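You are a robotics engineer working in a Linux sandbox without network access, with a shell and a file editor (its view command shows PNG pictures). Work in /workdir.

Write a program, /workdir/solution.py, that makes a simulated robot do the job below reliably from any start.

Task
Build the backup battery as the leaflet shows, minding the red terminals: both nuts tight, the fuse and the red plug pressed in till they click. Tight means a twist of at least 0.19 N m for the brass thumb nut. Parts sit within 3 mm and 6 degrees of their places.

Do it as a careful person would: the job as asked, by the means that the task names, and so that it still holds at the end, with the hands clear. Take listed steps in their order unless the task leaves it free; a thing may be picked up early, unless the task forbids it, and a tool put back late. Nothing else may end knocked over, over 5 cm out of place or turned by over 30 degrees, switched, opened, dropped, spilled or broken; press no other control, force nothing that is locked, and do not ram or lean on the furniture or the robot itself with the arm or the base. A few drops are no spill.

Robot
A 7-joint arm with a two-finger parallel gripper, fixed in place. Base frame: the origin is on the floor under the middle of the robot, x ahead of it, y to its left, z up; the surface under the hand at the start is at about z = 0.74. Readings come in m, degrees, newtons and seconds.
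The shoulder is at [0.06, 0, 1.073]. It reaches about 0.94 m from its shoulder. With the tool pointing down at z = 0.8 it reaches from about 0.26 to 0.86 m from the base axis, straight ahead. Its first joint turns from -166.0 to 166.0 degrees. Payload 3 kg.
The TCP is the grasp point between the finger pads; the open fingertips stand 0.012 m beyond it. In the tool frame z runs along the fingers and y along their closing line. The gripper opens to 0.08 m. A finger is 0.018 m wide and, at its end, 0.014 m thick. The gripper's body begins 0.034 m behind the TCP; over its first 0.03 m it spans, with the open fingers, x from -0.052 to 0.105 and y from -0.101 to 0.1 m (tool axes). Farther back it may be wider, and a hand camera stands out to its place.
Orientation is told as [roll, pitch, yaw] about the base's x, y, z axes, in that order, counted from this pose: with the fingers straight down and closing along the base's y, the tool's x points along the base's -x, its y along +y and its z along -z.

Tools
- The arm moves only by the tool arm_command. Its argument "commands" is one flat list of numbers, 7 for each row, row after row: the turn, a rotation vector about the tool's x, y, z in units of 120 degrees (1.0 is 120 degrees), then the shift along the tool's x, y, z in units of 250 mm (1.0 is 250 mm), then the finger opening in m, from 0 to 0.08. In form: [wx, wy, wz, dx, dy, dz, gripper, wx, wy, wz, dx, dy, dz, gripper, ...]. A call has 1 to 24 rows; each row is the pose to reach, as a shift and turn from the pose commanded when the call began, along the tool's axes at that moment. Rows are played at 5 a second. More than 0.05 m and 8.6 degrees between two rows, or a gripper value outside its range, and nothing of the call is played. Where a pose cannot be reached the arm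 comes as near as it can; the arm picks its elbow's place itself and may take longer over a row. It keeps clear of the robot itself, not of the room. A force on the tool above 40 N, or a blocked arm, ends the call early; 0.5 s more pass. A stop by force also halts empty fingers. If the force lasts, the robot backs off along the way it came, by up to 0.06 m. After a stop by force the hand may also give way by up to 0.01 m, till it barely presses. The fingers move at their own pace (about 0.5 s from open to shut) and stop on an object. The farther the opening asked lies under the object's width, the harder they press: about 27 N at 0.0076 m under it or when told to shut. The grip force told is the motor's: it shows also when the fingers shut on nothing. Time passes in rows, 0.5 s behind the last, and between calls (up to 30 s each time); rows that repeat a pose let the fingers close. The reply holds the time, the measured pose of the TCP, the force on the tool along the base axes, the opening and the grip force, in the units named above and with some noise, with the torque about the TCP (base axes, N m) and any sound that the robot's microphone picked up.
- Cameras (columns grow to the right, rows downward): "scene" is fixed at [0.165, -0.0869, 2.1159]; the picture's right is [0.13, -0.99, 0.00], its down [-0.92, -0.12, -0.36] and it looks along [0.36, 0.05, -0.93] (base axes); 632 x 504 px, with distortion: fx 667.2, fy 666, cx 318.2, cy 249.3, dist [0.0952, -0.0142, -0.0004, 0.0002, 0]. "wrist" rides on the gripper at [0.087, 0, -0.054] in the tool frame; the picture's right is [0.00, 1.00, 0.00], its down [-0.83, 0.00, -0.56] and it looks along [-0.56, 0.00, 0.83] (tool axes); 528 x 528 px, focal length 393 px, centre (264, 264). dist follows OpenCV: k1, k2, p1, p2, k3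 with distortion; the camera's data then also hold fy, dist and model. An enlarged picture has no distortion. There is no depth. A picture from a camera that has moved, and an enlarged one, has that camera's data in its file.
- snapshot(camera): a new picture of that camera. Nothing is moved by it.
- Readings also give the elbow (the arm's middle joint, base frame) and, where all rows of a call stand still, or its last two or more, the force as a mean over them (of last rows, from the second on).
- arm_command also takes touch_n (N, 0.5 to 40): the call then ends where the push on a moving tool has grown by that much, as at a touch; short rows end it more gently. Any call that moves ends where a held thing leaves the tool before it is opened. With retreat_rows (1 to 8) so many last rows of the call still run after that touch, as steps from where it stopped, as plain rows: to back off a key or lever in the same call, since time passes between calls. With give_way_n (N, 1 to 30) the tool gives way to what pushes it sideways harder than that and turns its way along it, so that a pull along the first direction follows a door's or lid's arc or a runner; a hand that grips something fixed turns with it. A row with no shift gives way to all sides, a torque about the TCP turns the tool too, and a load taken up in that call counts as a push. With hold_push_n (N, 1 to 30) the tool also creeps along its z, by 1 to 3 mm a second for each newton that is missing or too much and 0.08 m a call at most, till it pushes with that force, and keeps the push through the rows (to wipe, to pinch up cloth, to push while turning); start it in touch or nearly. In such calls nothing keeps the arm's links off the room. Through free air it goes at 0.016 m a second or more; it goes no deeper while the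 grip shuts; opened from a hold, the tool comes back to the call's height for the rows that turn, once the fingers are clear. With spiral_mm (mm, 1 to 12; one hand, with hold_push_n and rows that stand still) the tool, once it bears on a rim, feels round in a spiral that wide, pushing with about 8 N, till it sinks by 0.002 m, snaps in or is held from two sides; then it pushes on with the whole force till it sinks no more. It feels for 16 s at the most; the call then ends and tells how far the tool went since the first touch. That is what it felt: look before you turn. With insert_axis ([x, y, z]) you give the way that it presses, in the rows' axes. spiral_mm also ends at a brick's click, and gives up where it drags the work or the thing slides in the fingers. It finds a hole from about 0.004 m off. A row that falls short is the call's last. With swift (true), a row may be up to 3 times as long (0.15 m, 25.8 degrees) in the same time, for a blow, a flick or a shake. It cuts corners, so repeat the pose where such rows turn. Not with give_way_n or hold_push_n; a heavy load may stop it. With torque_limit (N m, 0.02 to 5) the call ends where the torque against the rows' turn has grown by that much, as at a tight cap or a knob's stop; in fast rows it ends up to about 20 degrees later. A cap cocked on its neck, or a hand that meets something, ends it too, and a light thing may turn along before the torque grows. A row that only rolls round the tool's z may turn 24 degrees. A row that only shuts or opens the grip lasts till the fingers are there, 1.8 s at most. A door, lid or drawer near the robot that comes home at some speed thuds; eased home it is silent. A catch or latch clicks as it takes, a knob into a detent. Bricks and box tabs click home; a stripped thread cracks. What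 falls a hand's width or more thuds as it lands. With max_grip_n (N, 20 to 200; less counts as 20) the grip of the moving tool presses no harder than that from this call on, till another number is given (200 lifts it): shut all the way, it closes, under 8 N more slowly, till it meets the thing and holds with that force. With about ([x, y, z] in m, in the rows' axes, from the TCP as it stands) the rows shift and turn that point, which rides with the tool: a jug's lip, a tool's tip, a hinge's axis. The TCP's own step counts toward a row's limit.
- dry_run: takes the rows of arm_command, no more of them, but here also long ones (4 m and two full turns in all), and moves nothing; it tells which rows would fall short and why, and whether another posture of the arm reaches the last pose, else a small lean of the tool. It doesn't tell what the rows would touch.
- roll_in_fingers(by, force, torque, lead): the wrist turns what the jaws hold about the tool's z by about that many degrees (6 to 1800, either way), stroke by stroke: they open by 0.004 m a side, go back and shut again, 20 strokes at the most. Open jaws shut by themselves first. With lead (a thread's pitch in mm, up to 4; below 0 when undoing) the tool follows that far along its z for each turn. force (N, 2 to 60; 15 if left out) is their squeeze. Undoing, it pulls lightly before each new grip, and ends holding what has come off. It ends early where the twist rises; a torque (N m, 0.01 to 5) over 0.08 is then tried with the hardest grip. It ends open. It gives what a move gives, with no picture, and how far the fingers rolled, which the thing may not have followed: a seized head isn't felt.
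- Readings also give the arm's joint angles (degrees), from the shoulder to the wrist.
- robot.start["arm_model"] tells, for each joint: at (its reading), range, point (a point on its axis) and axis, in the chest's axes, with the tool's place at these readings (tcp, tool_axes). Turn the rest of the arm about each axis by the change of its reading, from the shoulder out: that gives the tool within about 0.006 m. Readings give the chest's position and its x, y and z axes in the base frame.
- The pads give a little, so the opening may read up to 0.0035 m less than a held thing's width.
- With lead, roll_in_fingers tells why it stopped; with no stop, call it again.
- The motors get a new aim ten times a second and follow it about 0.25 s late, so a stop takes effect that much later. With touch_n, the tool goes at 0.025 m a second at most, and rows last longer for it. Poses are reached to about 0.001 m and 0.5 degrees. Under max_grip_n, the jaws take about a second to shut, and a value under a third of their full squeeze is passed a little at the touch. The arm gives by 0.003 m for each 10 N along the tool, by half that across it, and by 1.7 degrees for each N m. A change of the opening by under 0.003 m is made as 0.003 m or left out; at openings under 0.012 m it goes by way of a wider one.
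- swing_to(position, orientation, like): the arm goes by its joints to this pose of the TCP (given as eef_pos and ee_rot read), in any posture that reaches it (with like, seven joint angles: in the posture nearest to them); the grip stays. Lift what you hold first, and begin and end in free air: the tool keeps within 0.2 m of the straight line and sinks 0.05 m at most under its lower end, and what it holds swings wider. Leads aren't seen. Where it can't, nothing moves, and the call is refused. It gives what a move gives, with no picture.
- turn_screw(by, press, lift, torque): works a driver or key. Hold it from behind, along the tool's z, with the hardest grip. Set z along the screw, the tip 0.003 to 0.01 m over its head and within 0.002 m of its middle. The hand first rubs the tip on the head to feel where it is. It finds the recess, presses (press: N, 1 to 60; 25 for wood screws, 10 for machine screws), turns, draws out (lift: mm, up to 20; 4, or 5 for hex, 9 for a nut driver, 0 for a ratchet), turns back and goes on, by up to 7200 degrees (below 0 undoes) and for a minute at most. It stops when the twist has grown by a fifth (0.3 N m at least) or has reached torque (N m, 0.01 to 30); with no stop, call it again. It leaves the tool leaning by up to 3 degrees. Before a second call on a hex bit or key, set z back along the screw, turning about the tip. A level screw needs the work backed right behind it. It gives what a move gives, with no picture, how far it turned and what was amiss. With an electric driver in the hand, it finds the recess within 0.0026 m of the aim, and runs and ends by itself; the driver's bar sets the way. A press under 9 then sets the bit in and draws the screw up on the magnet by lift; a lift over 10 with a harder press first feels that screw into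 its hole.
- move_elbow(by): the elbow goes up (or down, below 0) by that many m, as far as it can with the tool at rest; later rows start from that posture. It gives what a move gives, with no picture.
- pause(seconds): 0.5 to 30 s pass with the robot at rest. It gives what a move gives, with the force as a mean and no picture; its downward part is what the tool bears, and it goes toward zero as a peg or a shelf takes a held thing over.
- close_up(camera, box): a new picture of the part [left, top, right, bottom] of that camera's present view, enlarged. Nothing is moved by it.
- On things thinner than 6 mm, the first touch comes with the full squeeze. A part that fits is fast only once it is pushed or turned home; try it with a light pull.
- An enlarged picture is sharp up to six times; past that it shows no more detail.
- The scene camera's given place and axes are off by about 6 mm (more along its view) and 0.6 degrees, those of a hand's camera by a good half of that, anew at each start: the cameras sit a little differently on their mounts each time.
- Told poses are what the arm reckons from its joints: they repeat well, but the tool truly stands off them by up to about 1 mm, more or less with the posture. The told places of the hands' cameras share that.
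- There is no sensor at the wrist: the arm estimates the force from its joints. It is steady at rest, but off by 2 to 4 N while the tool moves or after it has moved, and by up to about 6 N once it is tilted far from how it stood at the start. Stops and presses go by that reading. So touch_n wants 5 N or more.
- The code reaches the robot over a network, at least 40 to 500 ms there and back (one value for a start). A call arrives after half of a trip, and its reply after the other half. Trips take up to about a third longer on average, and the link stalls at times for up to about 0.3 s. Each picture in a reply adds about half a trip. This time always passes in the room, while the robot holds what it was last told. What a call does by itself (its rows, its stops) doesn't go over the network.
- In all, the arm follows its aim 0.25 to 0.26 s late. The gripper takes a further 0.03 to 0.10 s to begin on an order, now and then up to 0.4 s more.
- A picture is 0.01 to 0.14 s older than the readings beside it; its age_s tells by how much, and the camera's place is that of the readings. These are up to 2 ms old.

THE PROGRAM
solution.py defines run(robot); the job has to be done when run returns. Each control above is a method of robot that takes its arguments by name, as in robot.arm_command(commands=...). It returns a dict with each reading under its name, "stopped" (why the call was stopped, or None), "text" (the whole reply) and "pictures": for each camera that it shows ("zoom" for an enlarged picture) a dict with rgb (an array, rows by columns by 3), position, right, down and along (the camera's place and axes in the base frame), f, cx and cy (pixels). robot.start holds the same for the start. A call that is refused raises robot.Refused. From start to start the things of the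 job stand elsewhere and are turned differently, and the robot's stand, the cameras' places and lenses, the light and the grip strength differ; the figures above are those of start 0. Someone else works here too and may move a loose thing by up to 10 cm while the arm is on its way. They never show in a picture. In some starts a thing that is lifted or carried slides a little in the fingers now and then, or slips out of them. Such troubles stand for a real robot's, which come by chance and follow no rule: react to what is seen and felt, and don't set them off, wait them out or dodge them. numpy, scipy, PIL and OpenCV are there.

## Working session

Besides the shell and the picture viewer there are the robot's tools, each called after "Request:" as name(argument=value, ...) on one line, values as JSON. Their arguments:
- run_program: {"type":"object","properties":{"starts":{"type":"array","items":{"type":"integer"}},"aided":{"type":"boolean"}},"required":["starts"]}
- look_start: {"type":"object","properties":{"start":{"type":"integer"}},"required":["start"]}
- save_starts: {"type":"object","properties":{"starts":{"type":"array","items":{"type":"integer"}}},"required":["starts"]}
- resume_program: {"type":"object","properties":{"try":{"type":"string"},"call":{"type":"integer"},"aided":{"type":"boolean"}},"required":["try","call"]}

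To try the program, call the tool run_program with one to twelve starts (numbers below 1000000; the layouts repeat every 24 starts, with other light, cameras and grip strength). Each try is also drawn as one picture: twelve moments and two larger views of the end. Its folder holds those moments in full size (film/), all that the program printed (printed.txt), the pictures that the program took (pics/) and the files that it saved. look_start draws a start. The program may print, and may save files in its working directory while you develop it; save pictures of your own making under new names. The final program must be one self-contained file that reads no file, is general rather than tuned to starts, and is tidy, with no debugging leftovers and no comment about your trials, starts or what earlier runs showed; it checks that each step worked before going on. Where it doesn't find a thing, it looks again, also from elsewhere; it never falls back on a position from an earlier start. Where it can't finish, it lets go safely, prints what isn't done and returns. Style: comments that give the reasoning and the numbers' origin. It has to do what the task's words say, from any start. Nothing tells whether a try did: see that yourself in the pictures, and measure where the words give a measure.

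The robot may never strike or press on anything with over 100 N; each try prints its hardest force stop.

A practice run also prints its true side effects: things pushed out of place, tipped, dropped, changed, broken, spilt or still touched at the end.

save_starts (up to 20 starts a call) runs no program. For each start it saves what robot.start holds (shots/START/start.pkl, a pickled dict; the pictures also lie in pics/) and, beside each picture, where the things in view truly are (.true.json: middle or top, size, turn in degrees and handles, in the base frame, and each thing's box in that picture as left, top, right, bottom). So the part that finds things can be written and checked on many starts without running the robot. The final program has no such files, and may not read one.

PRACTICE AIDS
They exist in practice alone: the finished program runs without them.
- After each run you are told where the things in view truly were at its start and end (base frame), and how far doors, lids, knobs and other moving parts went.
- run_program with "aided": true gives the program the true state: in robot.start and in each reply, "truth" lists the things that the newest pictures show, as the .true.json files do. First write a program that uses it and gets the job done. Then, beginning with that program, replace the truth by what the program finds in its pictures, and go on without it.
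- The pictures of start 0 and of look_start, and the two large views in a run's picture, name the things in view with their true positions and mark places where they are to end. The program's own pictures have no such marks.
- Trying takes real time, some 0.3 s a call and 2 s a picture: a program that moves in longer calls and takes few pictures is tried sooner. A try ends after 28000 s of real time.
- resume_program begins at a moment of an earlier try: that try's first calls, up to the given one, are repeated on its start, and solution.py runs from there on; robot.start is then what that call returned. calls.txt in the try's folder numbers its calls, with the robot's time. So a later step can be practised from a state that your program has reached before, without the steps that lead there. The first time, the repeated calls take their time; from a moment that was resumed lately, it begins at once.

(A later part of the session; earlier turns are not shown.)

```bash
cd /workdir && cat src/h_bench.py
```

```text
# ---------------------------------------------------------------- what stands where

class Bench:
    """The things on the table, kept up to date from the hand camera, and the ways between them."""

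    def __init__(self, arm):
        self.arm, self.optics, self.rng = arm, Optics(), np.random.default_rng(0)
        self.things = []  # all but the held one
        self.built = []  # those of them that make up the battery so far, the frame first
        self.held = self.in_hand = None
        self.width = 0.0  # of the held part between the pads
        self.load_edges = 1.0  # the share of its edges that were last found
        self.trusted = []  # things that seemed gone since the last grip, but were found in their places
        self.mishaps = []  # the tool poses that were aimed at when something went amiss
        pictures = arm.robot.start["pictures"]
        self.lens = View(pictures["wrist"], self.optics)
        self.camera = inv(arm.T) @ self.lens.told
        # The fixed camera is aimed at the work, so it tells in which direction to look.
        eye, along = (np.array(pictures["scene"][key], float) for key in ("position", "along"))
        self.ahead = pose(rz(heading(eye + along * (TABLE - eye[2]) / along[2])))
        self.places = apply(self.ahead, np.stack(np.meshgrid(
            np.arange(0.15, 1.1, 0.007), np.arange(-0.7, 0.7, 0.007), [TABLE], indexing="ij"), -1)[:, :, 0])
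        self.margin = None  # how far inside the table's edge the places lie

    def named(self, name):
        return [thing for thing in self.things if thing.name == name]

    def loose(self, *names):
        return [thing for thing in self.things if thing.name in names and thing not in self.built]

    def obstacles(self, *ignored):
        return [TABLE_TOP] + [thing for thing in self.things if thing not in ignored]

    def place_of(self, point):
        """The index of the place under the point."""
        distances = np.linalg.norm(self.places - point, axis=2)
        return np.unravel_index(distances.argmin(), distances.shape)

    def distance_to(self, thing):
        """From each of the places to the thing's footprint."""
        sides = ConvexHull(thing.corners[:, :2]).equations
        return (self.places[..., :2] @ sides[:, :2].T + sides[:, 2]).max(-1)

    def load(self):
        return self.held.at(self.arm.T @ self.in_hand)

    def carried(self):
        return hand(self.arm.opening) + ([self.held.at(self.in_hand)] if self.held else [])

    def arm_room(self, postures):
        """For each posture, the least gap that the wrist and the forearm leave."""
        _, points, axes = self.arm.kin.forward(postures)
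        y, gaps = axes[:, 5], []
        for link, z in ((WRIST, axes[:, 6]), (FOREARM, axes[:, 4])):
            poses = pose(np.stack([np.cross(y, z), y, z], -1), points[:, 5])
            gaps.append(clearance(poses, [Thing("arm", link, np.eye(4))], self.obstacles()))
        return np.minimum(*gaps)

    # ---- getting about

    def loft(self, T, q, floor):
        """The way up from T till nothing hangs lower than floor over the table: straight up as far as
        the arm reaches, then drawn in toward the robot. Returns two poses and the last one's posture."""
        rise = max(0, TABLE + floor - min(apply(T, thing.corners)[:, 2].min() for thing in self.carried()))
        straight = pose(p=np.linspace(rise, 0, 12)[:, None] * UP) @ T
        drawn = pose(p=rise * UP - np.arange(0, 0.3, 0.02)[:, None] * unit(T[:3, 3] * (1, 1, 0))) @ T
        first = straight[self.arm.kin.solve(straight, q)[1].argmax()]
        postures, reached = self.arm.kin.solve(drawn, q, relax=0.2)
        return first, drawn[reached.argmax()], postures[reached.argmax()]

    def clear_between(self, *poses):
        poses = np.array(poses)
        return clearance(poses[:-1], self.carried(), self.obstacles(), np.diff(poses[:, :3, 3], axis=0)).min() > 0

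    def travel(self, T, q):
        """Up, across by the joints, and down to T: as low as leaves 25 mm of room all the way."""
        arm = self.arm
        distance, angle = gap(arm.T, T)
        if distance < 0.06 and angle < 15 and np.abs(arm.q - q).max() < 40 and self.clear_between(arm.T, T):
            return self.go(T)
        for floor, detour in ((0.13, 0), (0.19, 0), (0.25, 0), (0.25, 0.1), (0.3, 0.15)):
            (a0, a1, qa), (b0, b1, qb) = self.loft(arm.T, arm.q, floor), self.loft(T, q, floor)
            stops = [(b1, qb)]
            if detour:
                half = arm.kin.forward((qa + qb) / 2)[0][0]
                half[:3, 3] = unit(half[:3, 3] * (1, 1, 0)) * (0.62 - detour) + UP * max(a1[2, 3], b1[2, 3])
                postures, reached = arm.kin.solve(half, (qa + qb) / 2)
                stops = [(half, postures[0])] * int(reached[0]) + stops
            corners = [qa] + [posture for _, posture in stops]
            way = np.concatenate([np.linspace(*leg, 30) for leg in itertools.pairwise(corners)])
            gaps = clearance(arm.kin.forward(way)[0], self.carried(), self.obstacles()), self.arm_room(way)
            if np.min(gaps) < 25 * MM or not self.clear_between(b1, b0, T):
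                continue
            if gap(arm.T, a1)[0] > 5 * MM:
                self.go(a0, a1)
            swung = all(arm.swing(*stop) for stop in stops)
            self.check_hold()
            if swung:
                return self.go(b0, T)
        raise Setback("no free way")

    def go(self, *goals):
        done = self.arm.move(*goals)
        self.check_hold()
        if not done:
            raise Setback(f"stopped on the way: {self.arm.state['stopped']}")
        if np.greater(gap(self.arm.T, goals[-1]), (0.01, 5)).any():
            raise Setback("the arm fell short")

    def check_hold(self):
        """Fingers that have closed up have lost their part. It is looked for once it lies still."""
        if self.held and self.arm.opening < max(0.5 * MM, 0.3 * self.width):
            part = self.release()
            part.T = shift(z=-part.lift) @ part.T
            self.arm.set_jaws(0.06)
            self.recover(part)
            raise Setback(f"the {part.name} slipped out of the fingers")

    def hold(self, part, in_hand, width):
        self.things.remove(part)
        self.held, self.in_hand, self.width, self.load_edges = part, in_hand, width, 1.0
        self.trusted, part.views = [], []

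    def release(self):
        """Count the held part among the things on the table again."""
        part, part.T = self.held, self.arm.T @ self.in_hand
        self.things.append(part)
        self.held, self.arm.tip = None, np.zeros(3)
        return part

    # ---- taking pictures

    def look(self, *details, wide=True):
        """A picture from where the hand is, and enlarged ones round each of the sets of points."""
        T, robot, side = self.arm.T, self.arm.robot, self.lens.size[0]
        cover = fingers(T, self.arm.opening) + ([self.load()] if self.held else [])
        pictures = [robot.snapshot(camera="wrist")["pictures"]["wrist"]] if wide else []
        for points in details:
            uv = self.lens.pixels(apply(inv(T @ self.camera @ self.optics.mount), points)).clip(0, side)
            size = np.clip(np.ptp(uv, axis=0).max() * 1.1 + 30, side / 5, side)
            corner = np.clip((uv.min(0) + uv.max(0) - size) / 2, 0, side - size)
            if size < 0.8 * side or not pictures:
                box = np.r_[corner, corner + size].clip(0, side).tolist()
                pictures.append(robot.close_up(camera="wrist", box=box)["pictures"]["zoom"])
        return [View(picture, self.optics, cover) for picture in pictures]

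    def in_sight(self, things, tools, load):
        """For each tool pose, the share of the things' surface that is in the picture and not behind the load."""
        cameras = tools @ self.camera
        points = np.vstack([apply(thing.T, thing.shape.patches[0][::6]) for thing in things])
        rays = points - cameras[:, None, :3, 3]
        seen = self.lens.inside(self.lens.pixels(rays @ cameras[:, :3, :3]))
        i, j = np.nonzero(seen)
        seen[i, j] = load.shape.cast(apply(inv(load.T), cameras[i, :3, 3]), rays[i, j] @ load.T[:3, :3])[0] > 1
        return seen.mean(1)

    def vantage(self, point, distance, views=(), lowest=0.0):
        """Go where the camera has the point in plain sight, from another side than the views had; if need be
        farther off. Where there is no such place within 0.7 m, the hand stays where it is."""
        R = np.array([rz(yaw) @ ry(lean) @ DOWN for yaw in range(0, 360, 20) for lean in (-12, 4, 20)] * 2)
        sight = self.camera[:3, :3] @ unit((0, -0.15, 1))  # above the picture's middle, clear of the fingers
        ranges = np.repeat((distance, distance + 0.07), len(R) // 2)
        eyes = point - R @ sight * ranges[:, None]
        poses = pose(R, eyes - R @ self.camera[:3, 3])
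        q, usable = self.arm.kin.postures(poses)
        usable &= np.minimum(clearance(poses, self.carried(), self.obstacles()), self.arm_room(q)) > 28 * MM
        usable &= poses[:, 2, 3] > TABLE + lowest
        if not usable.any():
            return distance < 0.6 and self.vantage(point, distance + 0.14, views, lowest)
        others = [thing for thing in self.things if np.linalg.norm(thing.middle - point) > 15 * MM]
        cost = np.abs(q - self.arm.q).max(1) / 200 + 10 * ranges + 1000 * ~usable
        for k in np.nonzero(usable)[0]:
            cost[k] += 4 * hidden(point + 12 * MM * DIRECTIONS[:100:8], eyes[k], others).mean()
            cost[k] -= min([angle_between(eyes[k] - point, view.eye - point) for view in views] + [50]) / 25
        self.travel(poses[cost.argmin()], q[cost.argmin()])

    def sweep(self, aside=0):
        """Pictures of the whole working area, on two arcs well above the leaflet's top (1 m)."""
        views = []
        for radius, height, lean, order in ((0.5, 1.17, 14, 1), (0.68, 1.14, 8, -1)):
            for azimuth in range(-40, 41, 20)[::order]:
                T = self.ahead @ pose(rz(azimuth + aside)) @ pose(ry(lean) @ DOWN, (radius, 0, height))
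                q, reached = self.arm.kin.postures(T)
                if reached[0]:
                    self.travel(T, q[0])
                    views += self.look()
        return views

    def circle(self, point, count, distance=0.36):
        """Pictures of the point's surroundings from so many sides."""
        views = []
        for _ in range(count):
            self.vantage(point, distance, views, lowest=0.2)
            views += self.look()
        return views

    def scour(self):
        """Pictures of the whole table from new places, and of what the battery hides from those."""
        views = self.sweep(self.rng.uniform(-10, 10)) + self.circle(self.built[0].middle, 4, 0.4)
        self.place_leaflet(views)  # a falling part may have pushed it
        return views

    # ---- finding things

    def paint(self, views, *ignored):
        for view in views:
            view.paint(thing for thing in self.things if thing not in ignored)

    def locate(self, thing, views, lead, rests, guesses=(), spreads=(3, 2, 1.2)):
        """Give the thing the best pose near the lead. Returns how well the colours (-1 to 1) and the
        edges (0 to 1) bear that out. The views have to be painted without it."""
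        def fit(T):
            trial = thing.at(T)
            edges = settle(trial, views, [other for other in self.things if other is not thing], rests, spreads)
            score, area = (a[0] for a in agreement(thing.shape, trial.T[None], views))
            area = max(area, thing.shape.aspect)  # a sliver of the right colour proves little
            body, solid = apply(trial.T, thing.shape.solids[0].corners), self.built + self.named("leaflet")
            if thing.name in FACES and any(other.depth_of(body) > 3 * MM for other in solid):
                score /= 3  # a part's body can't lie that deep in the battery, or in the leaflet that pictures it
            return edges * score, score / area, edges, trial.T

        poses = list(guesses)
        for T in search(thing.shape, views, lead, self.rng, rests):
            if len(poses) < 4 and all(np.greater(gap(nearest_twin(thing.name, T, other), other), (0.02, 40)).any()
                                      for other in poses):
                poses.append(T)
        fits = [fit(T) for T in poses]
        if thing.name == "nut":  # its colours tell little of which way up it is
            fits.append(fit(max(fits, key=lambda result: result[0])[3] @ OVERTURNED))
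        _, colours, edges, thing.T = max(fits, key=lambda result: result[0])
        if orient(thing, views):
            _, colours, edges, thing.T = fit(thing.T)
        return colours, edges

    def seek(self, thing, views, rests):
        """Look for the thing anywhere on the table or on the battery. The views have to be painted."""
        ceiling = (0.4 * self.margin).clip(0, 0.06)  # higher up, the room would show past the table's edge
        if self.built:
            ceiling[self.distance_to(self.built[0]) < 0.01] = 0.2
        if thing.name == "frame" and self.built:  # nobody moves it by more than 10 cm
            ceiling[self.distance_to(self.built[0]) > 0.1] = 0
        heights = np.arange(0.007, ceiling.max(), 0.014)
        grid, finds = self.places[:, :, None] + heights[:, None] * UP, []
        best = list(leads(thing.shape, views, grid, heights < ceiling[..., None]))
        for lead in best[:6] + best[:2] * 4:  # the search goes by chance, so the best leads get more tries
            thing.views = nearest_views(views, lead, 4)
            colours, edges = self.locate(thing, thing.views, lead, rests)
            if colours > 0.2 and edges > 0.25:
                finds.append((colours * edges, thing.T, thing.views))
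                if colours > 0.45 and edges > 0.38:
                    break
        if finds:
            _, thing.T, thing.views = max(finds, key=lambda find: find[0])
            for view in views:
                view.add(thing)
        return bool(finds)

    def gather(self, views, *names):
        for name in names:
            thing = Thing(name, SHAPES[name], np.eye(4))
            if self.seek(thing, views, RESTS[name]):
                self.things.append(thing)

    def place_leaflet(self, views):
        leaflets = self.named("leaflet")
        self.things = (find_leaflet(views) or leaflets) + [thing for thing in self.things if thing not in leaflets]

    def survey(self):
        """Find everything. Large things come first, so that their pixels can't pass for small ones."""
        views = []
        for aside in (0, 10, -10):
            views += self.sweep(aside)
            self.optics.white = white_of(views)
            self.things = find_leaflet(views)
            self.paint(views)
            self.margin = table_margin(views, self.places)
            self.gather(views, "frame")
            self.built = self.named("frame")
            if self.built and self.named("leaflet"):
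                break
        if not self.built:
            raise Setback("the frame is nowhere to be seen")
        views += self.circle(self.built[0].middle, 5, 0.3)
        self.calibrate(self.built, views)
        self.place_leaflet(views)
        self.paint(views)
        self.gather(views, *["cell"] * 4)
        self.calibrate([thing for thing in self.things if thing.T[2, 2] > 0.99], views)
        # The dividers hide each other and their rack, so all four are looked for as one.
        pieces = [Thing("divider", SHAPES["divider"], T) for T in RACK_SLOTS]
        pieces.append(Thing("rack", SHAPES["rack"], np.eye(4)))
        whole = Thing("rack", joined(pieces, np.eye(4)), np.eye(4))
        if self.seek(whole, views, STANDING):
            for piece in pieces:
                piece.T, piece.views = whole.T @ piece.T, list(whole.views)
            self.things += pieces
        self.take_stock(views)

    def take_stock(self, views):
        """Look in the painted views for whatever isn't accounted for."""
        for name, count in STOCK.items():
            self.gather(views, *[name] * (count - len(self.named(name))))

    def reconsider(self, doubtful):
        """Look anew, from near by and all over the table, for these things and for any that are missing."""
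        views = [view for thing in doubtful for view in self.circle(thing.middle, 3)] + self.scour()
        self.things = [thing for thing in self.things if thing not in doubtful]
        self.paint(views)
        self.things += [thing for thing in doubtful if self.seek(thing, views, RESTS[thing.name])]
        self.take_stock(views)

    def calibrate(self, things, views):
        """Fit the camera's mount: only with the right one do the things stand still from all sides."""
        for thing in things:
            thing.T = rested(thing, STANDING)[0]
        adjust(things, views, self.things, (4, 2.5, 1.5, 1, 0.7), ON_TABLE, calibrate=True)
        self.paint(views)
        for thing in things:
            orient(thing, views)

    # ---- keeping up to date

    def shows(self, thing, views):
        """How well the painted views' colours bear the thing out (-1 to 1), and the share of it that they see."""
        score, area = (a[0] for a in agreement(thing.shape, thing.T[None], views, rivals=0))
        return score / (area + 1e-9), area / thing.shape.aspect

    def outlined(self, thing, views):
        """Whether the thing's edges are where they should be; they show even where glare washes its colour out."""
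        others = [other for other in self.things if other is not thing]
        return adjust([thing.at(thing.T)], views, others, (1.5, 1), (1, 1, 1, 1, 1, 1)) > 0.35

    def recover(self, thing):
        """Find a thing that isn't where it was: look round its old place, then everywhere."""
        group = self.built if thing in self.built else [thing]
        if thing.name == "rack":  # the dividers that stand in it go with it
            group += [part for part in self.loose("divider") if gap(part.T, thing.T)[0] < 0.045 and part.T[2, 2] > 0.95]
        whole = thing
        if len(group) > 1 or thing in self.built:
            whole = Thing(group[0].name, joined(group, group[0].T), group[0].T)
        for everywhere in (False, True):
            views = self.scour() if everywhere else self.circle(whole.middle, 3)
            known, self.things = self.things, [other for other in self.things if other not in group]
            self.paint(views)
            found, self.things = self.seek(whole, views, RESTS[whole.name]), known
            if found:
                return move_together(group, whole.T)
        if thing not in self.built:
            self.things.remove(thing)
        raise Setback(f"a {whole.name} is nowhere to be seen")

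    def shift_battery(self, T):
        move_together(self.built, T)

    @contextmanager
    def supposing(self, way):
        """For planning: the battery as if it had been slid along the way."""
        T = self.built[0].T
        self.shift_battery(shift(*way) @ T)
        try:
            yield
        finally:
            self.shift_battery(T)

    def check_around(self, view, *ignored):
        """Someone may have moved things: whatever the view should show and doesn't is looked for."""
        self.paint([view])
        for thing in self.things:
            if thing.name != "leaflet" and thing not in self.built[1:] + self.trusted + list(ignored):
                (colours, seen), old = self.shows(thing, [view]), thing.middle
                if seen > 0.4 and colours < 0 and not self.outlined(thing, [view]):
                    self.trusted.append(thing)
                    self.recover(thing)
                    raise Setback(f"a {thing.name} lies {np.linalg.norm(thing.middle - old):.3f} m from where it was")

    def review(self, point):
        """After a bump: see whether all round the point stands where it is thought to."""
        self.trusted, views = [], self.circle(point, 3)
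        if np.linalg.norm(point - self.built[0].middle) < 0.25 and self.sight_battery(views) < 0.3:
            self.recover(self.built[0])
        for view in views:
            self.check_around(view)

    def inspect(self, part):
        """Fit a loose part closely from where the hand hovers."""
        views, old = self.look(part.corners), part.T
        self.check_around(views[0], part)
        self.paint(views + part.views, part)
        edges = settle(part, views, self.things, RESTS[part.name], (4, 2, 1))
        if edges < 0.5 and self.shows(part, views)[0] < 0.15:
            part.T = old
            self.recover(part)
            raise Setback(f"the {part.name} isn't where it was")
        part.views = views + (part.views[:3] if gap(old, part.T)[0] < 4 * MM else [])
        edges = self.locate(part, part.views, part.middle, RESTS[part.name], [part.T], (2, 1.2, 0.7))[1]
        if edges < 0.33 and part not in self.trusted:
            self.trusted.append(part)
            self.recover(part)
            raise Setback(f"the {part.name} can't be made out from there")
        part.T = nearest_twin(part.name, part.T, old)

    def sight_load(self, views):
        """Fit the held part in the fingers. The pads square it up, but it may slide and swivel on them:
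        unless it shows as well as before and in the same place, it is sought from other poses too."""
        T, load = self.arm.T, views[0].cover[2]

        def fit(start, *coarse):
            trial = load.at(start)
            if coarse:
                adjust([trial], views, self.things, coarse, (1.5, 8, 2, 5, 0.8, 5), T[:3, :3])
            return adjust([trial], views, self.things, (1.5, 0.8, 0.5), (1, 2, 1.5, 1.5, 0.6, 1.5), T[:3, :3]), trial.T

        for view in views:
            view.cover.remove(load)
        self.paint(views)
        edges, found = fit(load.T)
        fits = [fit(found @ OVERTURNED, 3, 2)] if load.name == "nut" else []
        if edges < 0.93 * self.load_edges or gap(found, load.T)[0] > 1.5 * MM:
            fits += [fit(shift(z=-drop * MM) @ load.T) for drop in range(3, 19, 3)] + [fit(load.T, 3, 2)]
            fits += [fit(start, 3, 2) for start in search_held(load, views, T, self.rng)[:3]]
        rivals = [rival for rival in fits if rival[0] > 1.06 * edges]
        edges, found = max(rivals, key=lambda rival: rival[0], default=(edges, found))
        self.load_edges, load.T = edges, found if edges > 0.3 else load.T
        self.in_hand = inv(T) @ load.T
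        self.arm.tip = self.in_hand[:3, 3]
        for view in views:
            view.cover.append(load)

    def sight_holder(self, views):
        """Fit the holder, which only its slots tell end from end. Returns the share of its edges that were found."""
        holder = self.named("holder")[0]
        others = [thing for thing in self.things if thing is not holder]
        ways = [holder.at(rested(holder, STANDING)[0] @ pose(rz(spin))) for spin in (0, 180)]
        edges = [adjust([way], views, others, (3, 1.5, 0.8, 0.5), (0.1, 0.1, 3, 3, 3, 0.5)) for way in ways]
        turned = edges[1] > 1.1 * edges[0]
        holder.T = ways[turned].T
        if turned:
            raise Setback("the holder stands the other way round")
        return edges[0]

    def sight_battery(self, views, closely=()):
        """Fit all that is built as one piece, then the parts with these numbers by themselves. The slack
        in height and tilt takes up the arm's own error in this posture, so that the fit is true as seen
        from the hand. Only where the edges don't bear out a small shift is a larger one tried."""
        frame, flat = self.built[0], rested(self.built[0], STANDING)[0]
        fits = []
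        for spreads, slack in (((1.5, 0.8, 0.5), (0.1, 0.1, 0.4, 1, 1, 0.6)), ((5, 3, 1.5, 0.8, 0.5), ON_TABLE)):
            self.shift_battery(flat)
            fits.append((adjust(self.built, views, self.things, spreads, slack), frame.T))
            if fits[0][0] > 0.42:
                break
        edges, T = fits[-1] if fits[-1][0] > max(1.2 * fits[0][0], 0.35) else fits[0]
        self.shift_battery(T if edges > 0.2 else flat)
        for k in set(closely) - {0}:
            adjust([self.built[k]], views, self.things, (1, 0.6, 0.4), (0.3, 0.3, 0.7, 0.6, 0.6, 0.3))
        return edges

    def sight_stud(self, views, seat):
        """The lid hides the frame and has play on it: so a stud is fitted by itself, and the battery put to suit.
        That holds across the line of sight; along it, a shift can't be told from one in height."""
        before = self.built[0].T @ seat.T
        stud = Thing("stud", STUD, before)
        axes = rz(heading(stud.middle - views[0].eye))
        if adjust([stud], views, self.built[1:], (2.5, 1.5, 0.8, 0.5), (0.01, 0.01, 0.01, 0.4, 2, 1), axes) > 0.3:
            self.shift_battery(shift(*(stud.T - before)[:2, 3]) @ self.built[0].T)
```

```bash
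cd /workdir && cat src/f_hand.py && sed -n 180,231p src/c1_shape.py && cat exp/plansim.py exp/fusesim.py && cat runs/058_start250/printed.txt
```

```text
# ---------------------------------------------------------------- the hand and its clearance
# In mm and in the tool's axes, from the robot's description and from pictures of the hand.

PAD_MIDDLE, PAD_HALF, TIP = 2.8, 9, 12
FINGER = Shape([block("black", 0, 7.25, 18, 14.5, -6.5, TIP), block("white", 0, 18.5, 21, 16, -34.5, -23.5),
                block("white", 0, -4.5, 21, 9, -20, 0).moved(pose(rx(32), (0, 15.5 * MM, -6.5 * MM)))])
PALM = Shape([block("white", 0, 0, 41, 202, -52, -34.5), block("white", 0, 0, 50, 204, -80, -52),
              block("white", 0, 0, 64, 204, -127, -80), block("black", -36, 0, 32, 36, -85, -46),
              block("black", 0, 0, 26, 26, -13, 13).moved(pose(ry(-34), (0.093, 0, -0.067))),  # the camera
              block("black", 0, 0, 64, 22, -7, 7).moved(pose(ry(-21), (0.054, 0, -0.085))),  # its strut
              block("white", 0, -45, 64, 92, -158, -112), peg("white", 0, 0, 98, -292, -112)])  # the last joint
# The wrist and the forearm, from the middle of the sixth joint: y is its axis, z the next or the last one's.
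WRIST = Shape([block("white", -44, -5, 88, 100, -70, 50), peg("white", 0, 0, 96, -128, 55).moved(pose(rx(90)))])
FOREARM = Shape([block("white", 0, 82, 72, 56, -200, 0), peg("white", 0, 0, 112, -400, -160)])
TABLE_TOP = Thing("table", Shape([block("table", 0, 0, 3000, 3000, -100, 0)]), shift(z=TABLE))
FAR = 30 * MM  # clearances are told up to this


def fingers(T, opening):
    return [Thing("finger", FINGER, T @ pose(rz(a)) @ shift(y=opening / 2)) for a in (0, 180)]


def hand(opening):
    return fingers(np.eye(4), opening) + [Thing("palm", PALM, np.eye(4))]


def placed_boxes(boxes, T):
    boxes = boxes @ np.swapaxes(T[..., None, :3, :3], -1, -2)
    boxes[..., 0, :] += T[..., None, :3, 3]
    return boxes


def boxes_of(things):
    return np.concatenate([placed_boxes(thing.shape.boxes, thing.T) for thing in things])


def clearance(poses, moving, fixed, sweep=(0, 0, 0), far=FAR):
    """For each pose, the least gap between the moving things (given in its axes), swept along a
    line, and the fixed ones. Two boxes and a sweep are apart along a normal of two of their edges."""
    poses = np.reshape(poses, (-1, 4, 4))
    sweep = np.broadcast_to(sweep, (len(poses), 3)) / 2
    moving, fixed = boxes_of(moving), boxes_of(fixed)
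    first, second = np.triu_indices(7, 1)
    result = np.full(len(poses), far)
    for start in range(0, len(poses), 200):
        a, s = placed_boxes(moving, poses[start:start + 200]), sweep[start:start + 200]
        a[:, :, 0] += s[:, None]
        reach_a, reach_b = np.abs(a[:, :, 1:]).sum(2) + np.abs(s)[:, None] + far, np.abs(fixed[:, 1:]).sum(1)
        around = ((fixed[:, 0] - reach_b < (a[:, :, 0] + reach_a).max((0, 1)))
                  & (fixed[:, 0] + reach_b > (a[:, :, 0] - reach_a).min((0, 1)))).all(1)
        b, reach_b = fixed[around], reach_b[around]
        i, j, k = np.nonzero((np.abs(a[:, :, None, 0] - b[:, 0]) < reach_a[:, :, None] + reach_b).all(-1))
        edges = np.concatenate([a[i, j, 1:], b[k, 1:], s[i, None]], 1)
        normals = np.cross(edges[:, first], edges[:, second])
        length = np.linalg.norm(normals, axis=2)
        gaps = np.abs(normals @ (a[i, j, 0] - b[k, 0])[..., None])[..., 0]
        gaps -= np.abs(normals @ edges.transpose(0, 2, 1)).sum(2)
        np.minimum.at(result, start + i, np.where(length > 1e-10, gaps / (length + 1e-20), -1).max(1))
    return result


# ---------------------------------------------------------------- grips
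# For each part, the pairs of faces that the pads can take: the turn about the part's z from its y
# to the closing line, the width, the faces' breadth, their lower and upper ends, the heights to
# aim at (all mm), and a cost for the less handy pairs. On the heavy cells the pads' upper rim keeps
# 2 mm or more from the seam at 84 and from the top at 88, since a rim that catches an edge jolts the hand.

FACES = {
    "cell": [(0, 56, 27, 0, 88, (83, 67, 52), 0), (90, 27, 56, 0, 88, (83, 67, 50), 1)],
    "divider": [(0, 16, 2.6, 77, 100, (90,), 0), (90, 2.6, 16, 60, 100, (90,), 1), (0, 55, 2.6, 0, 75, (62,), 2)],
    "link": [(90, 14, 14, 5, 25, (16, 18), 0), (0, 14, 14, 5, 25, (16,), 0), (90, 44.6, 14, 0, 3.9, (4,), 4)],
    "lid": [(90, 12, 46, 17, 40, (31,), 0), (0, 48, 12, 17, 40, (31,), 0.3), (0, 70, 40, 0, 16, (8,), 3)],
    "nut": [(a, 25, 12, 4, 17, (10,), 0) for a in (0, 45, 90, 135)],
    "fuse": [(0, 29, 9, 11, 31, (22,), 0), (90, 9, 27, 11, 31, (23,), 0.3)],
    "plug": [(0, 30, 7, 17, 36.5, (27,), 0), (90, 7, 28, 17, 36.5, (28,), 0.3)],
}


class Grips:
    """Tool poses in a part's axes, with the width between the pads and a cost."""

    MAKESHIFT = 8  # from this cost on a grip may turn the part, and only serves to move it about the table

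    def __init__(self, poses, widths, costs):
        self.poses, self.widths, self.costs = np.reshape(poses, (-1, 4, 4)), np.array(widths), np.array(costs, float)

    def only(self, which):
        return Grips(self.poses[which], self.widths[which], self.costs[which])

    def __add__(self, other):
        return Grips(*(np.concatenate([a, b]) for a, b in zip(vars(self).values(), vars(other).values())))


def grips_on(name):
    """All round each pair of faces in steps of 6 degrees, with the pads on the middle or off it."""
    pad = np.array([(x, 0, z + PAD_MIDDLE) for x in np.linspace(-8.5, 8.5, 18) for z in np.linspace(-8.5, 8.5, 18)])
    part, grips = [Thing(name, SHAPES[name], np.eye(4))], Grips([], [], [])
    for spin, width, breadth, low, high, heights, extra in FACES[name]:
        full = min(breadth, 2 * PAD_HALF) * min(high - low, 2 * PAD_HALF)
        poses, costs = [], []
        for flip, lean, height in itertools.product((0, 180), range(-180, 180, 6), heights):
            R, side = ry(lean) @ rz(flip) @ DOWN, np.sign(lean)
            offsets = [(back, 0) for back in (0, 3, 6)]
            if name == "link" and abs(lean) < 20:  # their seats are close to the studs
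                offsets += itertools.product((0, 3, 6), (-4, 4))
            if breadth < 3:  # for a plate that lies flat the fingers go right down to the table
                offsets += [(0, side * (PAD_HALF * np.abs(R[0]).sum() - breadth / 2 + 0.6))] * (36 < abs(lean) < 100)
            elif breadth < 15 and 20 < abs(lean) < 160:  # the part lies low, and the tool leans over it
                offsets += [(0, side * aside) for aside in (4, 7, 9.5)]
            for back, aside in offsets:
                p = np.array([aside, 0, height]) - R[:, 2] * (PAD_MIDDLE + back)
                x, _, z = (pad @ R.T + p).T
                share = min(1, ((np.abs(x) < breadth / 2) & (z > low) & (z < high)).sum() / full)
                if share > (0.02 if breadth < 3 and aside else 0.22):
                    poses.append(pose(rz(spin)) @ pose(R, p * MM))
                    costs.append(1.5 * (1 - share) + 0.05 * (back + abs(aside)) + 0.02 * abs(heights[0] - height))
        free = clearance(poses, hand((width + 4) * MM), part, far=2 * MM) > 1 * MM
        grips += Grips(np.array(poses)[free], [width * MM] * free.sum(), np.array(costs)[free] + extra)
    return grips


def sliding_grips():
    """Grips to slide the battery by, in the frame's axes: on a pillar from its outer side, the lower the better."""
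    poses, costs = [], []
    for height, end, flip, lean in itertools.product((60, 85, 105, 115), (0, 180), (0, 180), range(0, 81, 5)):
        R = ry(lean) @ rz(flip) @ DOWN
        poses.append(pose(rz(end)) @ pose(R, (np.array([STUD_X + 1, 0, height]) - R[:, 2] * PAD_MIDDLE) * MM))
        costs.append(height / 60)
    return Grips(poses, [74 * MM] * len(poses), costs)  # wider than the pillar, so that the open jaws pass the lid


def leading_grips(name):
    """Poses from which the open fingertips come down 3 mm onto an aid, one toward each end. Unlike a grip,
    that needs no room at its sides."""
    R = np.array([rz(spin) @ ry(lean) @ DOWN for spin in (90, -90) for lean in range(-60, 61, 5)])
    places = (AIDS[name] + 3 + PAD_HALF * np.abs(R[:, 2, :1])) * UP - TIP * R[:, :, 2]
    return Grips(pose(R, places * MM), [45 * MM] * len(R), np.zeros(len(R)))


def makeshift_grips(part):
    """Level grips from all sides and all along the part as it lies, wherever two spots of it face each other."""
    points, centre, poses, widths, costs = part.surface, apply(part.T, part.shape.mass_centre), [], [], []
    square = heading(part.T[:3, np.abs(part.T[2, :3]).argmin()])
    for yaw in square + np.arange(0, 180, 15):
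        along, across, height = ((points - centre) @ rz(yaw)).T
        for place in np.arange(-0.084, 0.09, 0.012):
            window = np.abs(along - place) < (PAD_HALF + 1) * MM
            if not along.min() + 4 * MM < place < along.max() - 4 * MM or not window.any():
                continue
            top = height[window].max()
            level = height > top - 20 * MM
            window &= level
            low, high = across[window].min(), across[window].max()
            near, far = (np.c_[along, height][window & (np.abs(across - side) < 1 * MM)] for side in (low, high))
            askew = KDTree(near).query(far)[0].min() / (high - low + 2 * MM)
            # A part that goes on widening past the pads' rims is a wedge, and would squirt out.
            flare = np.ptp(across[level & (np.abs(along - place) < (PAD_HALF + 6) * MM)]) - (high - low)
            if high - low > 0.072 or askew > 0.35 or flare > 3 * MM:  # about what the pads' friction holds
                continue
            # Pinched between two level edges, a part that isn't flat tends to roll out.
            rolling = max(np.ptp(near[:, 1]), np.ptp(far[:, 1])) < 3 * MM < 0.5 * np.ptp(height[window])
            for flip, lean in itertools.product((0, 180), range(-45, 61, 15)):
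                R = rz(yaw + flip) @ ry(lean) @ DOWN
                pad = centre + rz(yaw) @ (place, (low + high) / 2, top - 10 * MM)
                pad[2] = max(pad[2], TABLE + part.lift + (PAD_HALF * np.abs(R[2]).sum() + 1.2) * MM)
                poses.append(inv(part.T) @ pose(R, pad - R[:, 2] * PAD_MIDDLE * MM))
                widths.append(np.ceil((high - low) / (2 * MM)) * 2 * MM)
                costs.append(Grips.MAKESHIFT + 10 * askew + 4 * rolling + abs(place) / 0.015)
    grips = Grips(poses, widths, costs)
    grips.costs += 3 * sum(alike(grips.poses, tried) for tried in part.tried)
    return grips


def shoving_grips(part, way, rng, count=600):
    """Poses drawn by chance from which the shut fingertips come down 3 mm to move the part along the way:
    onto the table just behind it, or onto the part itself, which clings to them better than to the table."""
    spots = apply(part.T, rng.choice(part.shape.patches[0], count)) - way * rng.uniform(0, 8 * MM, (count, 1))
    spots[:, 2] = TABLE + 0.3
    rims = [part.shape.cast(apply(inv(part.T), spots + 3 * MM * rz(angle)[:, 0]), np.tile(-part.T[2, :3], (count, 1)))
            for angle in (0, 120, 240)]
    drops, faces = np.minimum([rim[0] for rim in rims], 0.3), rims[0][2]
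    spots[:, 2] += 3 * MM - drops.min(0)
    # On the part they have to stay 3 mm off its edges, and to push within the pads' friction angle.
    slant = np.degrees(np.arccos((part.shape.normals[faces] @ part.T[:3, :3].T @ unit(UP - 0.5 * way)).clip(-1, 1)))
    usable = (drops.min(0) == 0.3) | (np.ptp(drops, axis=0) < 4 * MM) & (drops.max(0) < 0.3) & (slant < 40)
    leans = np.radians(rng.uniform((-30, -45, 0), (30, 65, 0), (count, 3)))
    R = turn(rng.uniform(-np.pi, np.pi, (count, 1)) * UP) @ turn(leans) @ DOWN
    corners = R @ np.array(list(itertools.product((-PAD_HALF, PAD_HALF), (-14.5, 14.5), [TIP]))).T * MM
    lowest = corners[np.arange(count), :, corners[:, 2].argmin(1)]
    off_middle = np.abs((spots - apply(part.T, part.shape.mass_centre)) @ np.cross(UP, way)) / part.shape.radius
    costs = 6 * off_middle + (spots[:, 2] - TABLE) / 0.03  # high up, a push may topple it
    return Grips(inv(part.T) @ pose(R, spots - lowest), np.zeros(count), costs).only(usable)
        return edge[keep], share[keep]

    def edge_points(self, edge, share):
        return self.ends[edge, 0] + (self.ends[edge, 1] - self.ends[edge, 0]) * share[:, None]


class Thing:
    """A shape at a pose."""

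    def __init__(self, name, shape, T):
        self.name, self.shape, self.T = name, shape, T
        self.views = []  # those taken of it since it last moved
        self.tried = []  # the grips that were tried on it, as tool poses in its axes

    @property
    def middle(self):
        return apply(self.T, self.shape.centre)

    @property
    def lift(self):
        """The height of its lowest point over the table."""
        return float(self.corners[:, 2].min()) - TABLE

    @property
    def corners(self):
        return apply(self.T, self.shape.tips + self.shape.centre)

    @property
    def surface(self):
        """Points all over it, and closely along its edges."""
        edges = np.linspace(self.shape.ends[:, 0], self.shape.ends[:, 1], int(self.shape.radius / MM) // 2)
        return apply(self.T, np.vstack([edges.reshape(-1, 3), self.shape.patches[0]]))

    def depth_of(self, points):
        """How far inside it the deepest of the points lies."""
        beyond = apply(inv(self.T), points) @ self.shape.normals.T - self.shape.offsets
        return -np.maximum.reduceat(beyond, self.shape.first, axis=1).min()

    def at(self, T):
        return Thing(self.name, self.shape, T)


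def move_together(things, T):
    """Move the things as one piece till the first is at T."""
    change = T @ inv(things[0].T)
    for thing in things:
        thing.T = change @ thing.T


def joined(things, T):
    """The things as one shape, in the axes of T."""
    return Shape([solid.moved(inv(T) @ thing.T) for thing in things for solid in thing.shape.solids])
exec(open('/workdir/exp/load.py').read());exec(open('/workdir/exp/runpics.py').read());exec(open('/workdir/exp/dev.py').read())
def sim_job(S):
    c=pickle.load(open(f'/workdir/tmp/cp_{S}.pkl' if S!='0' else '/workdir/runs/026_start0/cp_0.pkl','rb'));job=Job(FakeRobot(c['start']));b=job.bench;b.margin=c['margin']
    b.things=[Thing(n,SHAPES.get(n) or Shape([block("table",0,29,s[0]/MM,60,0,305)]),T) for n,T,s,v in c['things']];b.built=b.named('frame')
    b.travel=lambda T,q:None
    for n in b.named('nut'): n.T=n.T@pose(rz(heading((UP if abs(n.T[2,2])<.9 else n.middle*(1,1,0))@n.T[:3,:3])-90))
    return job
def sim_place(job,seat):
    b=job.bench;out=''
    if seat.name=='lid':
        P=job.planner
        def slide(g,way):
            nonlocal out
            way=way*.93;b.shift_battery(shift(*way)@b.built[0].T);job.slid+=way;out+=f' AHEAD {(way*1e3).round()}'
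        job.slide=slide;b.recover=lambda p:None
        for _ in range(5):
            r=job.look_ahead()
            if r: out+=f' FETCH {r[0].name} {r[0].middle.round(2)}';r[0].T=r[2].rest.T
        left=P.barred(b.loose('nut','fuse','plug'))
        if left: out+=' barred '+str([p.name for p in left])
    for k in range(8):
        parts=[p for p in b.named(seat.name) if p not in b.built]
        try:
            r=job.planner.plan(parts,seat)
            if not r:
                r=job.planner.clearing(parts,seat)
                if r: out+=' CLEAR '+r[0].name
            if not r and job.planner.seat_open(parts[0],seat):
                t=time.time();push=job.planner.shoving(parts)
                if push:
                    p,g,way=push;out+=f' SHOVE {(way*1e3).round()} lean{angle_between((p.T@g.poses[0])[:3,2],-UP):.0f} {time.time()-t:.0f}s';p.T=shift(*way)@p.T;continue
            if not r:
                t=time.time();g,way=need(job.planner.make_room(lambda:job.planner.workable(parts,seat) and job.planner.plan(parts,seat)));b.shift_battery(shift(*way)@b.built[0].T);job.slid+=way
                out+=f' SLIDE {(way*1e3).round()} z{g.poses[0][2,3]*1e3:.0f} lean{angle_between(g.poses[0][:3,2],-UP):.0f} {time.time()-t:.0f}s';continue
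            part,g,st=r
        except Setback as e: out+=f' !!{e} {[p.middle.round(2) for p in parts]}';break
        A=part.T@g.poses[0];B=st.T@g.poses[0]
        out+=' %.0f>%.0f'%(angle_between(A[:3,2],-UP),angle_between(B[:3,2],-UP))
        part.T=st.T
        if st.rest is not st: out+=('slot' if st.in_holder else 'tip')+'%.0f'%gap(st.T,st.rest.T)[1];part.T=st.rest.T
        if g.costs[0]>=8: out+='M'
        if not st.seat: out+='[%.0f]'%angle_between(part.T[:3,2],UP)
        out+='S' if st.seat and st.seat is not seat else 'H' if not st.seat and part.lift>.01 else ''
        if st.seat and seat.name=='fuse' and st.stop: out+='(loose)'
        if st.stop>seat.stop: out+='(drop %.0f)'%(st.stop*1e3)
        if st.seat is seat: break
    else: out+=' !!loop'
    part=part if not '!!' in out else parts[0]
    part.T=nearest_twin(seat.name,seat_pose(seat,b.built),part.T);b.built.append(part)
    try:
        if seat.stop and not job.planner.stance(seat):
            g,way=need(job.planner.make_room(lambda:job.planner.stance(seat)));b.shift_battery(shift(*way)@b.built[0].T);job.slid+=way;out+=f' STANCESLIDE {(way*1e3).round()}'
    except Setback as e: out+=f' !!{e}'
    if np.linalg.norm(job.slid)>.04:
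        if job.planner.slide_grip(-job.slid): b.shift_battery(shift(*-job.slid)@b.built[0].T);job.slid*=0;out+=' BACK'
        else: out+=' !!noback'
    return out
def need(r):
    if not r: raise Setback('no room')
    return r
exec(open('/workdir/exp/plansim.py').read())
import glob,shutil
by={}
for f in sorted(glob.glob('/workdir/runs/*/cp_13.pkl')):
    run=f.split('/')[3];lay=int(run.split('start')[1])%24
    if run>'036' and run[:3] not in('045','046'): by[lay]=f
for lay in sorted(by)[int(sys.argv[1])::2]:
    c=pickle.load(open(by[lay],'rb'));job=Job(FakeRobot(c['start']));b=job.bench;b.margin=c['margin']
    b.things=[Thing(n,SHAPES.get(n) or Shape([block("table",0,29,s[0]/MM,60,0,305)]),T) for n,T,s,v in c['things']];b.built=[b.things[k] for k in c['built']];b.travel=lambda T,q:None
    t=time.time();print(lay,sim_place(job,SEATS[14]),'%.0fs'%(time.time()-t),flush=True)
cell 4: the cell slipped out of the fingers
cell 4: the cell lies otherwise than it seemed
the right front link: the grip on the link failed
the right front link: the hand has no room
the right front link: the hand has no room
the right front link: the hand has no room
the right front link: the link slipped out of the fingers
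the right front link: the grip on the link failed
the right front link: the grip on the link failed
the right front link: the grip on the link failed
the right front link: the grip on the link failed
the right front link: the grip on the link failed
the right front link: the grip on the link failed
the right front link: the hand has no room
the right front link: the hand has no room
the right front link: the hand has no room
the right front link: the hand has no room
the right front link: the hand has no room
the right front link: the hand has no room
the right front link: the hand has no room
the right front link: the hand has no room
the right front link: the hand has no room
the right front link: the hand has no room
the right front link: the hand has no room
Given up: the right front link isn't in its place.
Not done: the right front link, the lid, the left nut, the right nut, the fuse, the plug.
```

```bash
cd /workdir && cat exp/ed.py exp/devrun.py exp/hooks.py exp/stop7.py exp/full.py res.sh; grep -n "class FakeRobot" -A25 exp/dev.py; ls runs/033_start58 runs/034_start82 runs/038_start106 runs/039_start130 | head -80; nproc; free -g
```

```text
def sub(f,a,b,n=1):
    f=f if '/' in f else [g for g in __import__('glob').glob('/workdir/src/'+f+'_*.py')][0]
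    s=open(f).read();assert s.count(a)>=1,(f,a);assert n==0 or s.count(a)==1,('many',f,a);open(f,'w').write(s.replace(a,b))
import os,pickle,time,sys,traceback,copy
exec(open('/workdir/exp/dev.py').read())
np.set_printoptions(precision=2,suppress=True,linewidth=170)
START=os.getcwd().split('start')[-1]
LOG=open('log.txt','w');T0=time.time();J=[None];NV=[0]
def log(*a): print(f'[{J[0].arm.robot.n if J[0] else 0:4d} {J[0].arm.state["t"] if J[0] else 0:6.1f}]',*a,file=LOG,flush=True)
_print=print
def print(*a,**k):
    if not k: log('PRINT',*a)
    _print(*a,**k)
class Counting:
    def __init__(s,r,start=None,n=0): s.r=r;s.start=start or r.start;s.n=n;s.Refused=r.Refused;s.truth=s.start.get('truth')
    def __getattr__(s,k):
        def f(**a):
            try: r=getattr(s.r,k)(**a)
            except s.Refused as e: log('   REFUSED',k,str(e)[:200],a if k=='swing_to' else '',J[0].arm.q,J[0].arm.T[:3,3]);raise
            s.n+=1
            if r.get('truth'): s.truth=r['truth']
            extra=[l for l in r['text'].split('\n') if l.split(':')[0] not in KNOWN] if k not in('snapshot','close_up') else []
            if r.get('stopped') or extra: log('   !',k,str(r.get('stopped'))[:110],'F',r.get('wrist_force'),'g',r.get('opening'),r.get('heard'),[e for e in extra if not e.startswith('stopped')])
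            return r
        return f
KNOWN={'t','eef_pos','ee_rot','wrist_force','mean force','torque','opening','grip_force','joint angles','elbow','chest position','chest axes',"joints allow a turn about the tool's z of",'truth','stops so far'}
def six(D): return f'{D[:3,3]*1e3}mm {np.degrees(rotvec_of(D[:3,:3]))}deg'
def after(cls,name):
    def deco(f):
        old=getattr(cls,name)
        def new(self,*a,**k):
            pre=f(self,*a,**k)
            if pre is not None: next(pre)
            r=old(self,*a,**k)
            if pre is not None:
                try: pre.send(r)
                except StopIteration: pass
            return r
        setattr(cls,name,new)
    return deco
def save(views,things,others,tag):
    NV[0]+=1;n=f'v{J[0].arm.robot.n:04d}_{tag}'
    cv2.imwrite(n+'.jpg',np.hstack([draw(v,things,others) for v in views[:2]])[...,::-1])
def pic(v): return dict(rgb=v.rgb,position=v.told[:3,3],right=v.told[:3,0],down=v.told[:3,1],along=v.told[:3,2],f=v.f,cx=v.middle[0],cy=v.middle[1])
def checkpoint(job,tag):
    b=job.bench
    pickle.dump(dict(n=job.arm.robot.n,start=job.arm.robot.start,mount=b.optics.mount,white=b.optics.white,margin=b.margin,
      things=[(t.name,t.T,t.shape.size,[(pic(v),[c.T for c in v.cover[:2]]) for v in t.views[:3]] if t not in b.built else []) for t in b.things],built=[b.things.index(t) for t in b.built if t in b.things],asked=job.arm.asked,aim=job.arm.aim),open(f'cp_{tag}.pkl','wb'))
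    log('checkpoint',tag,'real',round(time.time()-T0))
def restore(robot,path):
    c=pickle.load(open(path,'rb'));job=globals().get('_Job',Job)(Counting(robot,c['start'],c['n']));b=job.bench;J[0]=job
    b.optics.mount,b.optics.white,b.margin=c['mount'],c['white'],c['margin']
    for name,T,size,views in c['things']:
        b.things.append(Thing(name,SHAPES.get(name) or Shape([block("table",0,29,size[0]/MM,60,0,305)]),T))
        b.things[-1].views=[View(p,b.optics,[Thing('finger',FINGER,T) for T in cov]) for p,cov in views]
    b.built=[b.things[k] for k in c['built']];job.arm.asked=c['asked']
    if robot.start is not c['start']: job.arm.call('pause',c['aim'],seconds=.5)
    return job
@after(Planner,'plan')
def _(s,parts,seat):
    t=time.time();r=yield
    if not r: log('plan',seat.label,'NONE %.1fs'%(time.time()-t));return
    part,g,st=r
    A=part.T@g.poses[0];B=st.T@g.poses[0]
    log('plan',seat.label,'at',part.middle,'w',g.widths[0]*1e3,'tcp',g.poses[0][:3,3]*1e3,'lean %.0f>%.0f'%(angle_between(A[:3,2],-UP),angle_between(B[:3,2],-UP)),'seat' if st.seat else 'slot' if st.in_holder else f'table {st.T[:3,3]} tilt {angle_between(st.T[:3,2],UP):.0f}>{angle_between(st.rest.T[:3,2],UP):.0f}','cost %.1f'%g.costs[0],'%.1fs'%(time.time()-t))
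@after(Planner,'replan')
def _(s,seat,regrip):
    st=yield
    log('replan',regrip,None if not st else 'seat' if st.seat else f'table {st.T[:3,3]}')
LAST={}
@after(Bench,'locate')
def _(s,*a,**k):
    LAST['locate']=yield
_adjust=adjust
def adjust(*a,**k):
    LAST['adjust']=r=_adjust(*a,**k)
    if a[0][0].name=='nut' and a[4][2]==.01 and a[4][0]==.5: log('   nut %.2f'%r,(inv(J[0].bench.built[0].T)@a[0][0].T)[:3,3]*1e3-(0,0,LID_Z))
    return r
@after(Bench,'sight_holder')
def _(s,views):
    h=s.named('holder')[0];old=h.T;e=yield
    log('  holder %.2f'%e,six(inv(old)@h.T));save(views,[h]+views[0].cover[2:],s.things,'hold')
@after(Bench,'shows')
def _(s,*a):
    LAST['shows']=yield
@after(Bench,'look')
def _(s,*a,**k):
    LAST['views']=yield
@after(Bench,'inspect')
def _(s,part):
    old=part.T;yield
    log('  inspect',np.array(LAST['locate']),six(inv(old)@part.T),'lift %.1f tilt %.0f'%(part.lift*1e3,angle_between(part.T[:3,2],UP)));save(part.views,[part],s.things,'insp')
@after(Bench,'sight_load')
def _(s,views):
    old=s.in_hand;yield
    log('  load %.2f'%s.load_edges,six(inv(old)@s.in_hand),'g',s.arm.opening,s.arm.state['grip_force'])
    if len(views)==1: save(views,[s.load()],s.things,'load')
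@after(Bench,'sight_battery')
def _(s,views,closely=()):
    old=s.built[0].T;e=yield
    log('  battery %.2f'%e,six(inv(old)@s.built[0].T));save(views,s.built+views[0].cover[2:],s.things,'bat')
@after(Bench,'recover')
def _(s,thing):
    old=thing.middle;log('  recover',thing.name,old,'shows',LAST.get('shows'))
    if 'views' in LAST: save(LAST['views'],[t for t in s.things if t.name!='leaflet'],s.things,'lost')
    yield
    log('  found',thing.middle,np.array(LAST['locate']),'lift %.1f tilt %.0f'%(thing.lift*1e3,angle_between(thing.T[:3,2],UP)))
    if thing.views: save(thing.views,[thing],s.things,'found')
@after(Job,'sits')
def _(s,part,seat,stop=0):
    r=yield
    if np.linalg.norm(part.middle-seat_pose(seat,s.bench.built)[:3,3])<.075 and (not r or part in s.bench.things): log('  sits' if r else '  SITS NOT',six(inv(seat_pose(seat,s.bench.built))@nearest_twin(part.name,part.T,seat_pose(seat,s.bench.built))))
@after(Job,'verify')
def _(s,part,seat,stop=0):
    r=yield
    log('VERIFY',seat.label,r,'%.2f'%LAST['adjust'],'%.2f'%LAST['shows'][0]);save(LAST['views'],[part],s.bench.things,'ver')
@after(Job,'slide')
def _(s,g,way):
    A=s.bench.built[0].T@g.poses[0];log('SLIDE',way*1e3,'tcp',g.poses[0][:3,3]*1e3,'lean %.0f'%angle_between(A[:3,2],-UP));yield
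    log('  slid',s.slid*1e3)
@after(Job,'place')
def _(s,seat):
    checkpoint(s,str(s.done));yield
@after(Arm,'roll')
def _(s,angles,jaws=None,**o):
    r=yield
    if o: log('   tight?',not r,s.state['torque'][2],s.state['wrist_force'])
@after(Bench,'survey')
def _(b):
    yield
    log('mount',six(b.optics.mount),'grip',b.arm.state['grip_force'])
    for t in b.things: log('   ',versus(t,[]))
@after(Job,'shove')
def _(s,part,g,way):
    A=part.T@g.poses[0];old=part.middle;log('SHOVE',part.name,old,way*1e3,'lean %.0f'%angle_between(A[:3,2],-UP));yield
    log('  shoved',(part.middle-old)*1e3)
@after(Bench,'reconsider')
def _(s,d):
    log('RECONSIDER',[t.middle for t in d],[t.middle for t in s.named('leaflet')]);yield
    log('  now',[(t.name,t.middle) for t in s.things if t not in s.built and (t in d or t.name=='leaflet')],len(s.things))
@after(Bench,'review')
def _(s,point):
    log('REVIEW',point);yield
@after(Bench,'sight_stud')
def _(s,views,seat):
    old=s.built[0].T;yield
    log('  stud %.2f'%LAST['adjust'],(inv(old)@s.built[0].T)[:2,3]*1e3)
_place7=Job.place
def place7(job,seat):
    if job.done>=7: raise Setback('enough for this test')
    return _place7(job,seat)
Job.place=place7
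_run=run
_Job=Job
def Job(robot):
    J[0]=_Job(robot if isinstance(robot,Counting) else Counting(robot));return J[0]
def run(robot):
    try: _run(robot)
    except Exception: log(traceback.format_exc());_print('CRASH',traceback.format_exc()[-300:])
    log('END real',round(time.time()-T0),'cpu',round(time.process_time()),'rss',__import__('resource').getrusage(0).ru_maxrss//1024)
#!/bin/sh
# res.sh RUN CP : build a program that goes on from that checkpoint; prints the call number
echo "RES=('$1',$2)" > /workdir/tmp/res.py
cd /workdir && python3 build.py exp/devrun.py exp/hooks.py exp/full.py tmp/res.py exp/resume.py $3 && python3 -c "
import pickle;print('call',pickle.load(open('runs/$1/cp_$2.pkl','rb'))['n'])"
runs/033_start58:
calls.txt
cp_0.pkl
cp_1.pkl
cp_2.pkl
cp_3.pkl
cp_4.pkl
cp_5.pkl
cp_6.pkl
cp_7.pkl
cp_8.pkl
cp_9.pkl
cp_clear700.pkl
cp_clear725.pkl
cp_fail9.pkl
film.png
log.txt
printed.txt
solution.py
v0050_insp.jpg
v0060_load.jpg
v0065_bat.jpg
v0068_bat.jpg
v0084_bat.jpg
v0084_ver.jpg
v0090_insp.jpg
v0100_load.jpg
v0104_bat.jpg
v0104_load.jpg
v0107_bat.jpg
v0119_bat.jpg
v0119_ver.jpg
v0125_insp.jpg
v0135_load.jpg
v0139_lost.jpg
v0148_found.jpg
v0153_insp.jpg
v0163_load.jpg
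v0167_bat.jpg
v0167_load.jpg
v0170_bat.jpg
v0186_bat.jpg
v0186_ver.jpg
v0192_insp.jpg
v0202_load.jpg
v0206_lost.jpg
v0215_found.jpg
v0220_insp.jpg
v0230_load.jpg
v0235_bat.jpg
v0238_bat.jpg
v0254_bat.jpg
v0254_ver.jpg
v0260_insp.jpg
v0270_load.jpg
v0275_bat.jpg
v0278_bat.jpg
v0294_bat.jpg
v0294_ver.jpg
v0299_insp.jpg
v0309_load.jpg
v0313_bat.jpg
v0313_load.jpg
v0316_bat.jpg
v0328_bat.jpg
v0328_ver.jpg
v0333_insp.jpg
v0343_load.jpg
v0346_lost.jpg
v0355_found.jpg
v0360_insp.jpg
v0371_load.jpg
v0376_lost.jpg
v0386_found.jpg
v0391_insp.jpg
v0402_load.jpg
v0404_load.jpg
v0414_insp.jpg
v0425_load.jpg
v0429_load.jpg
2
               total        used        free      shared  buff/cache   available
Mem:               3           0           3           0           0           3
Swap:              0           0           0
```

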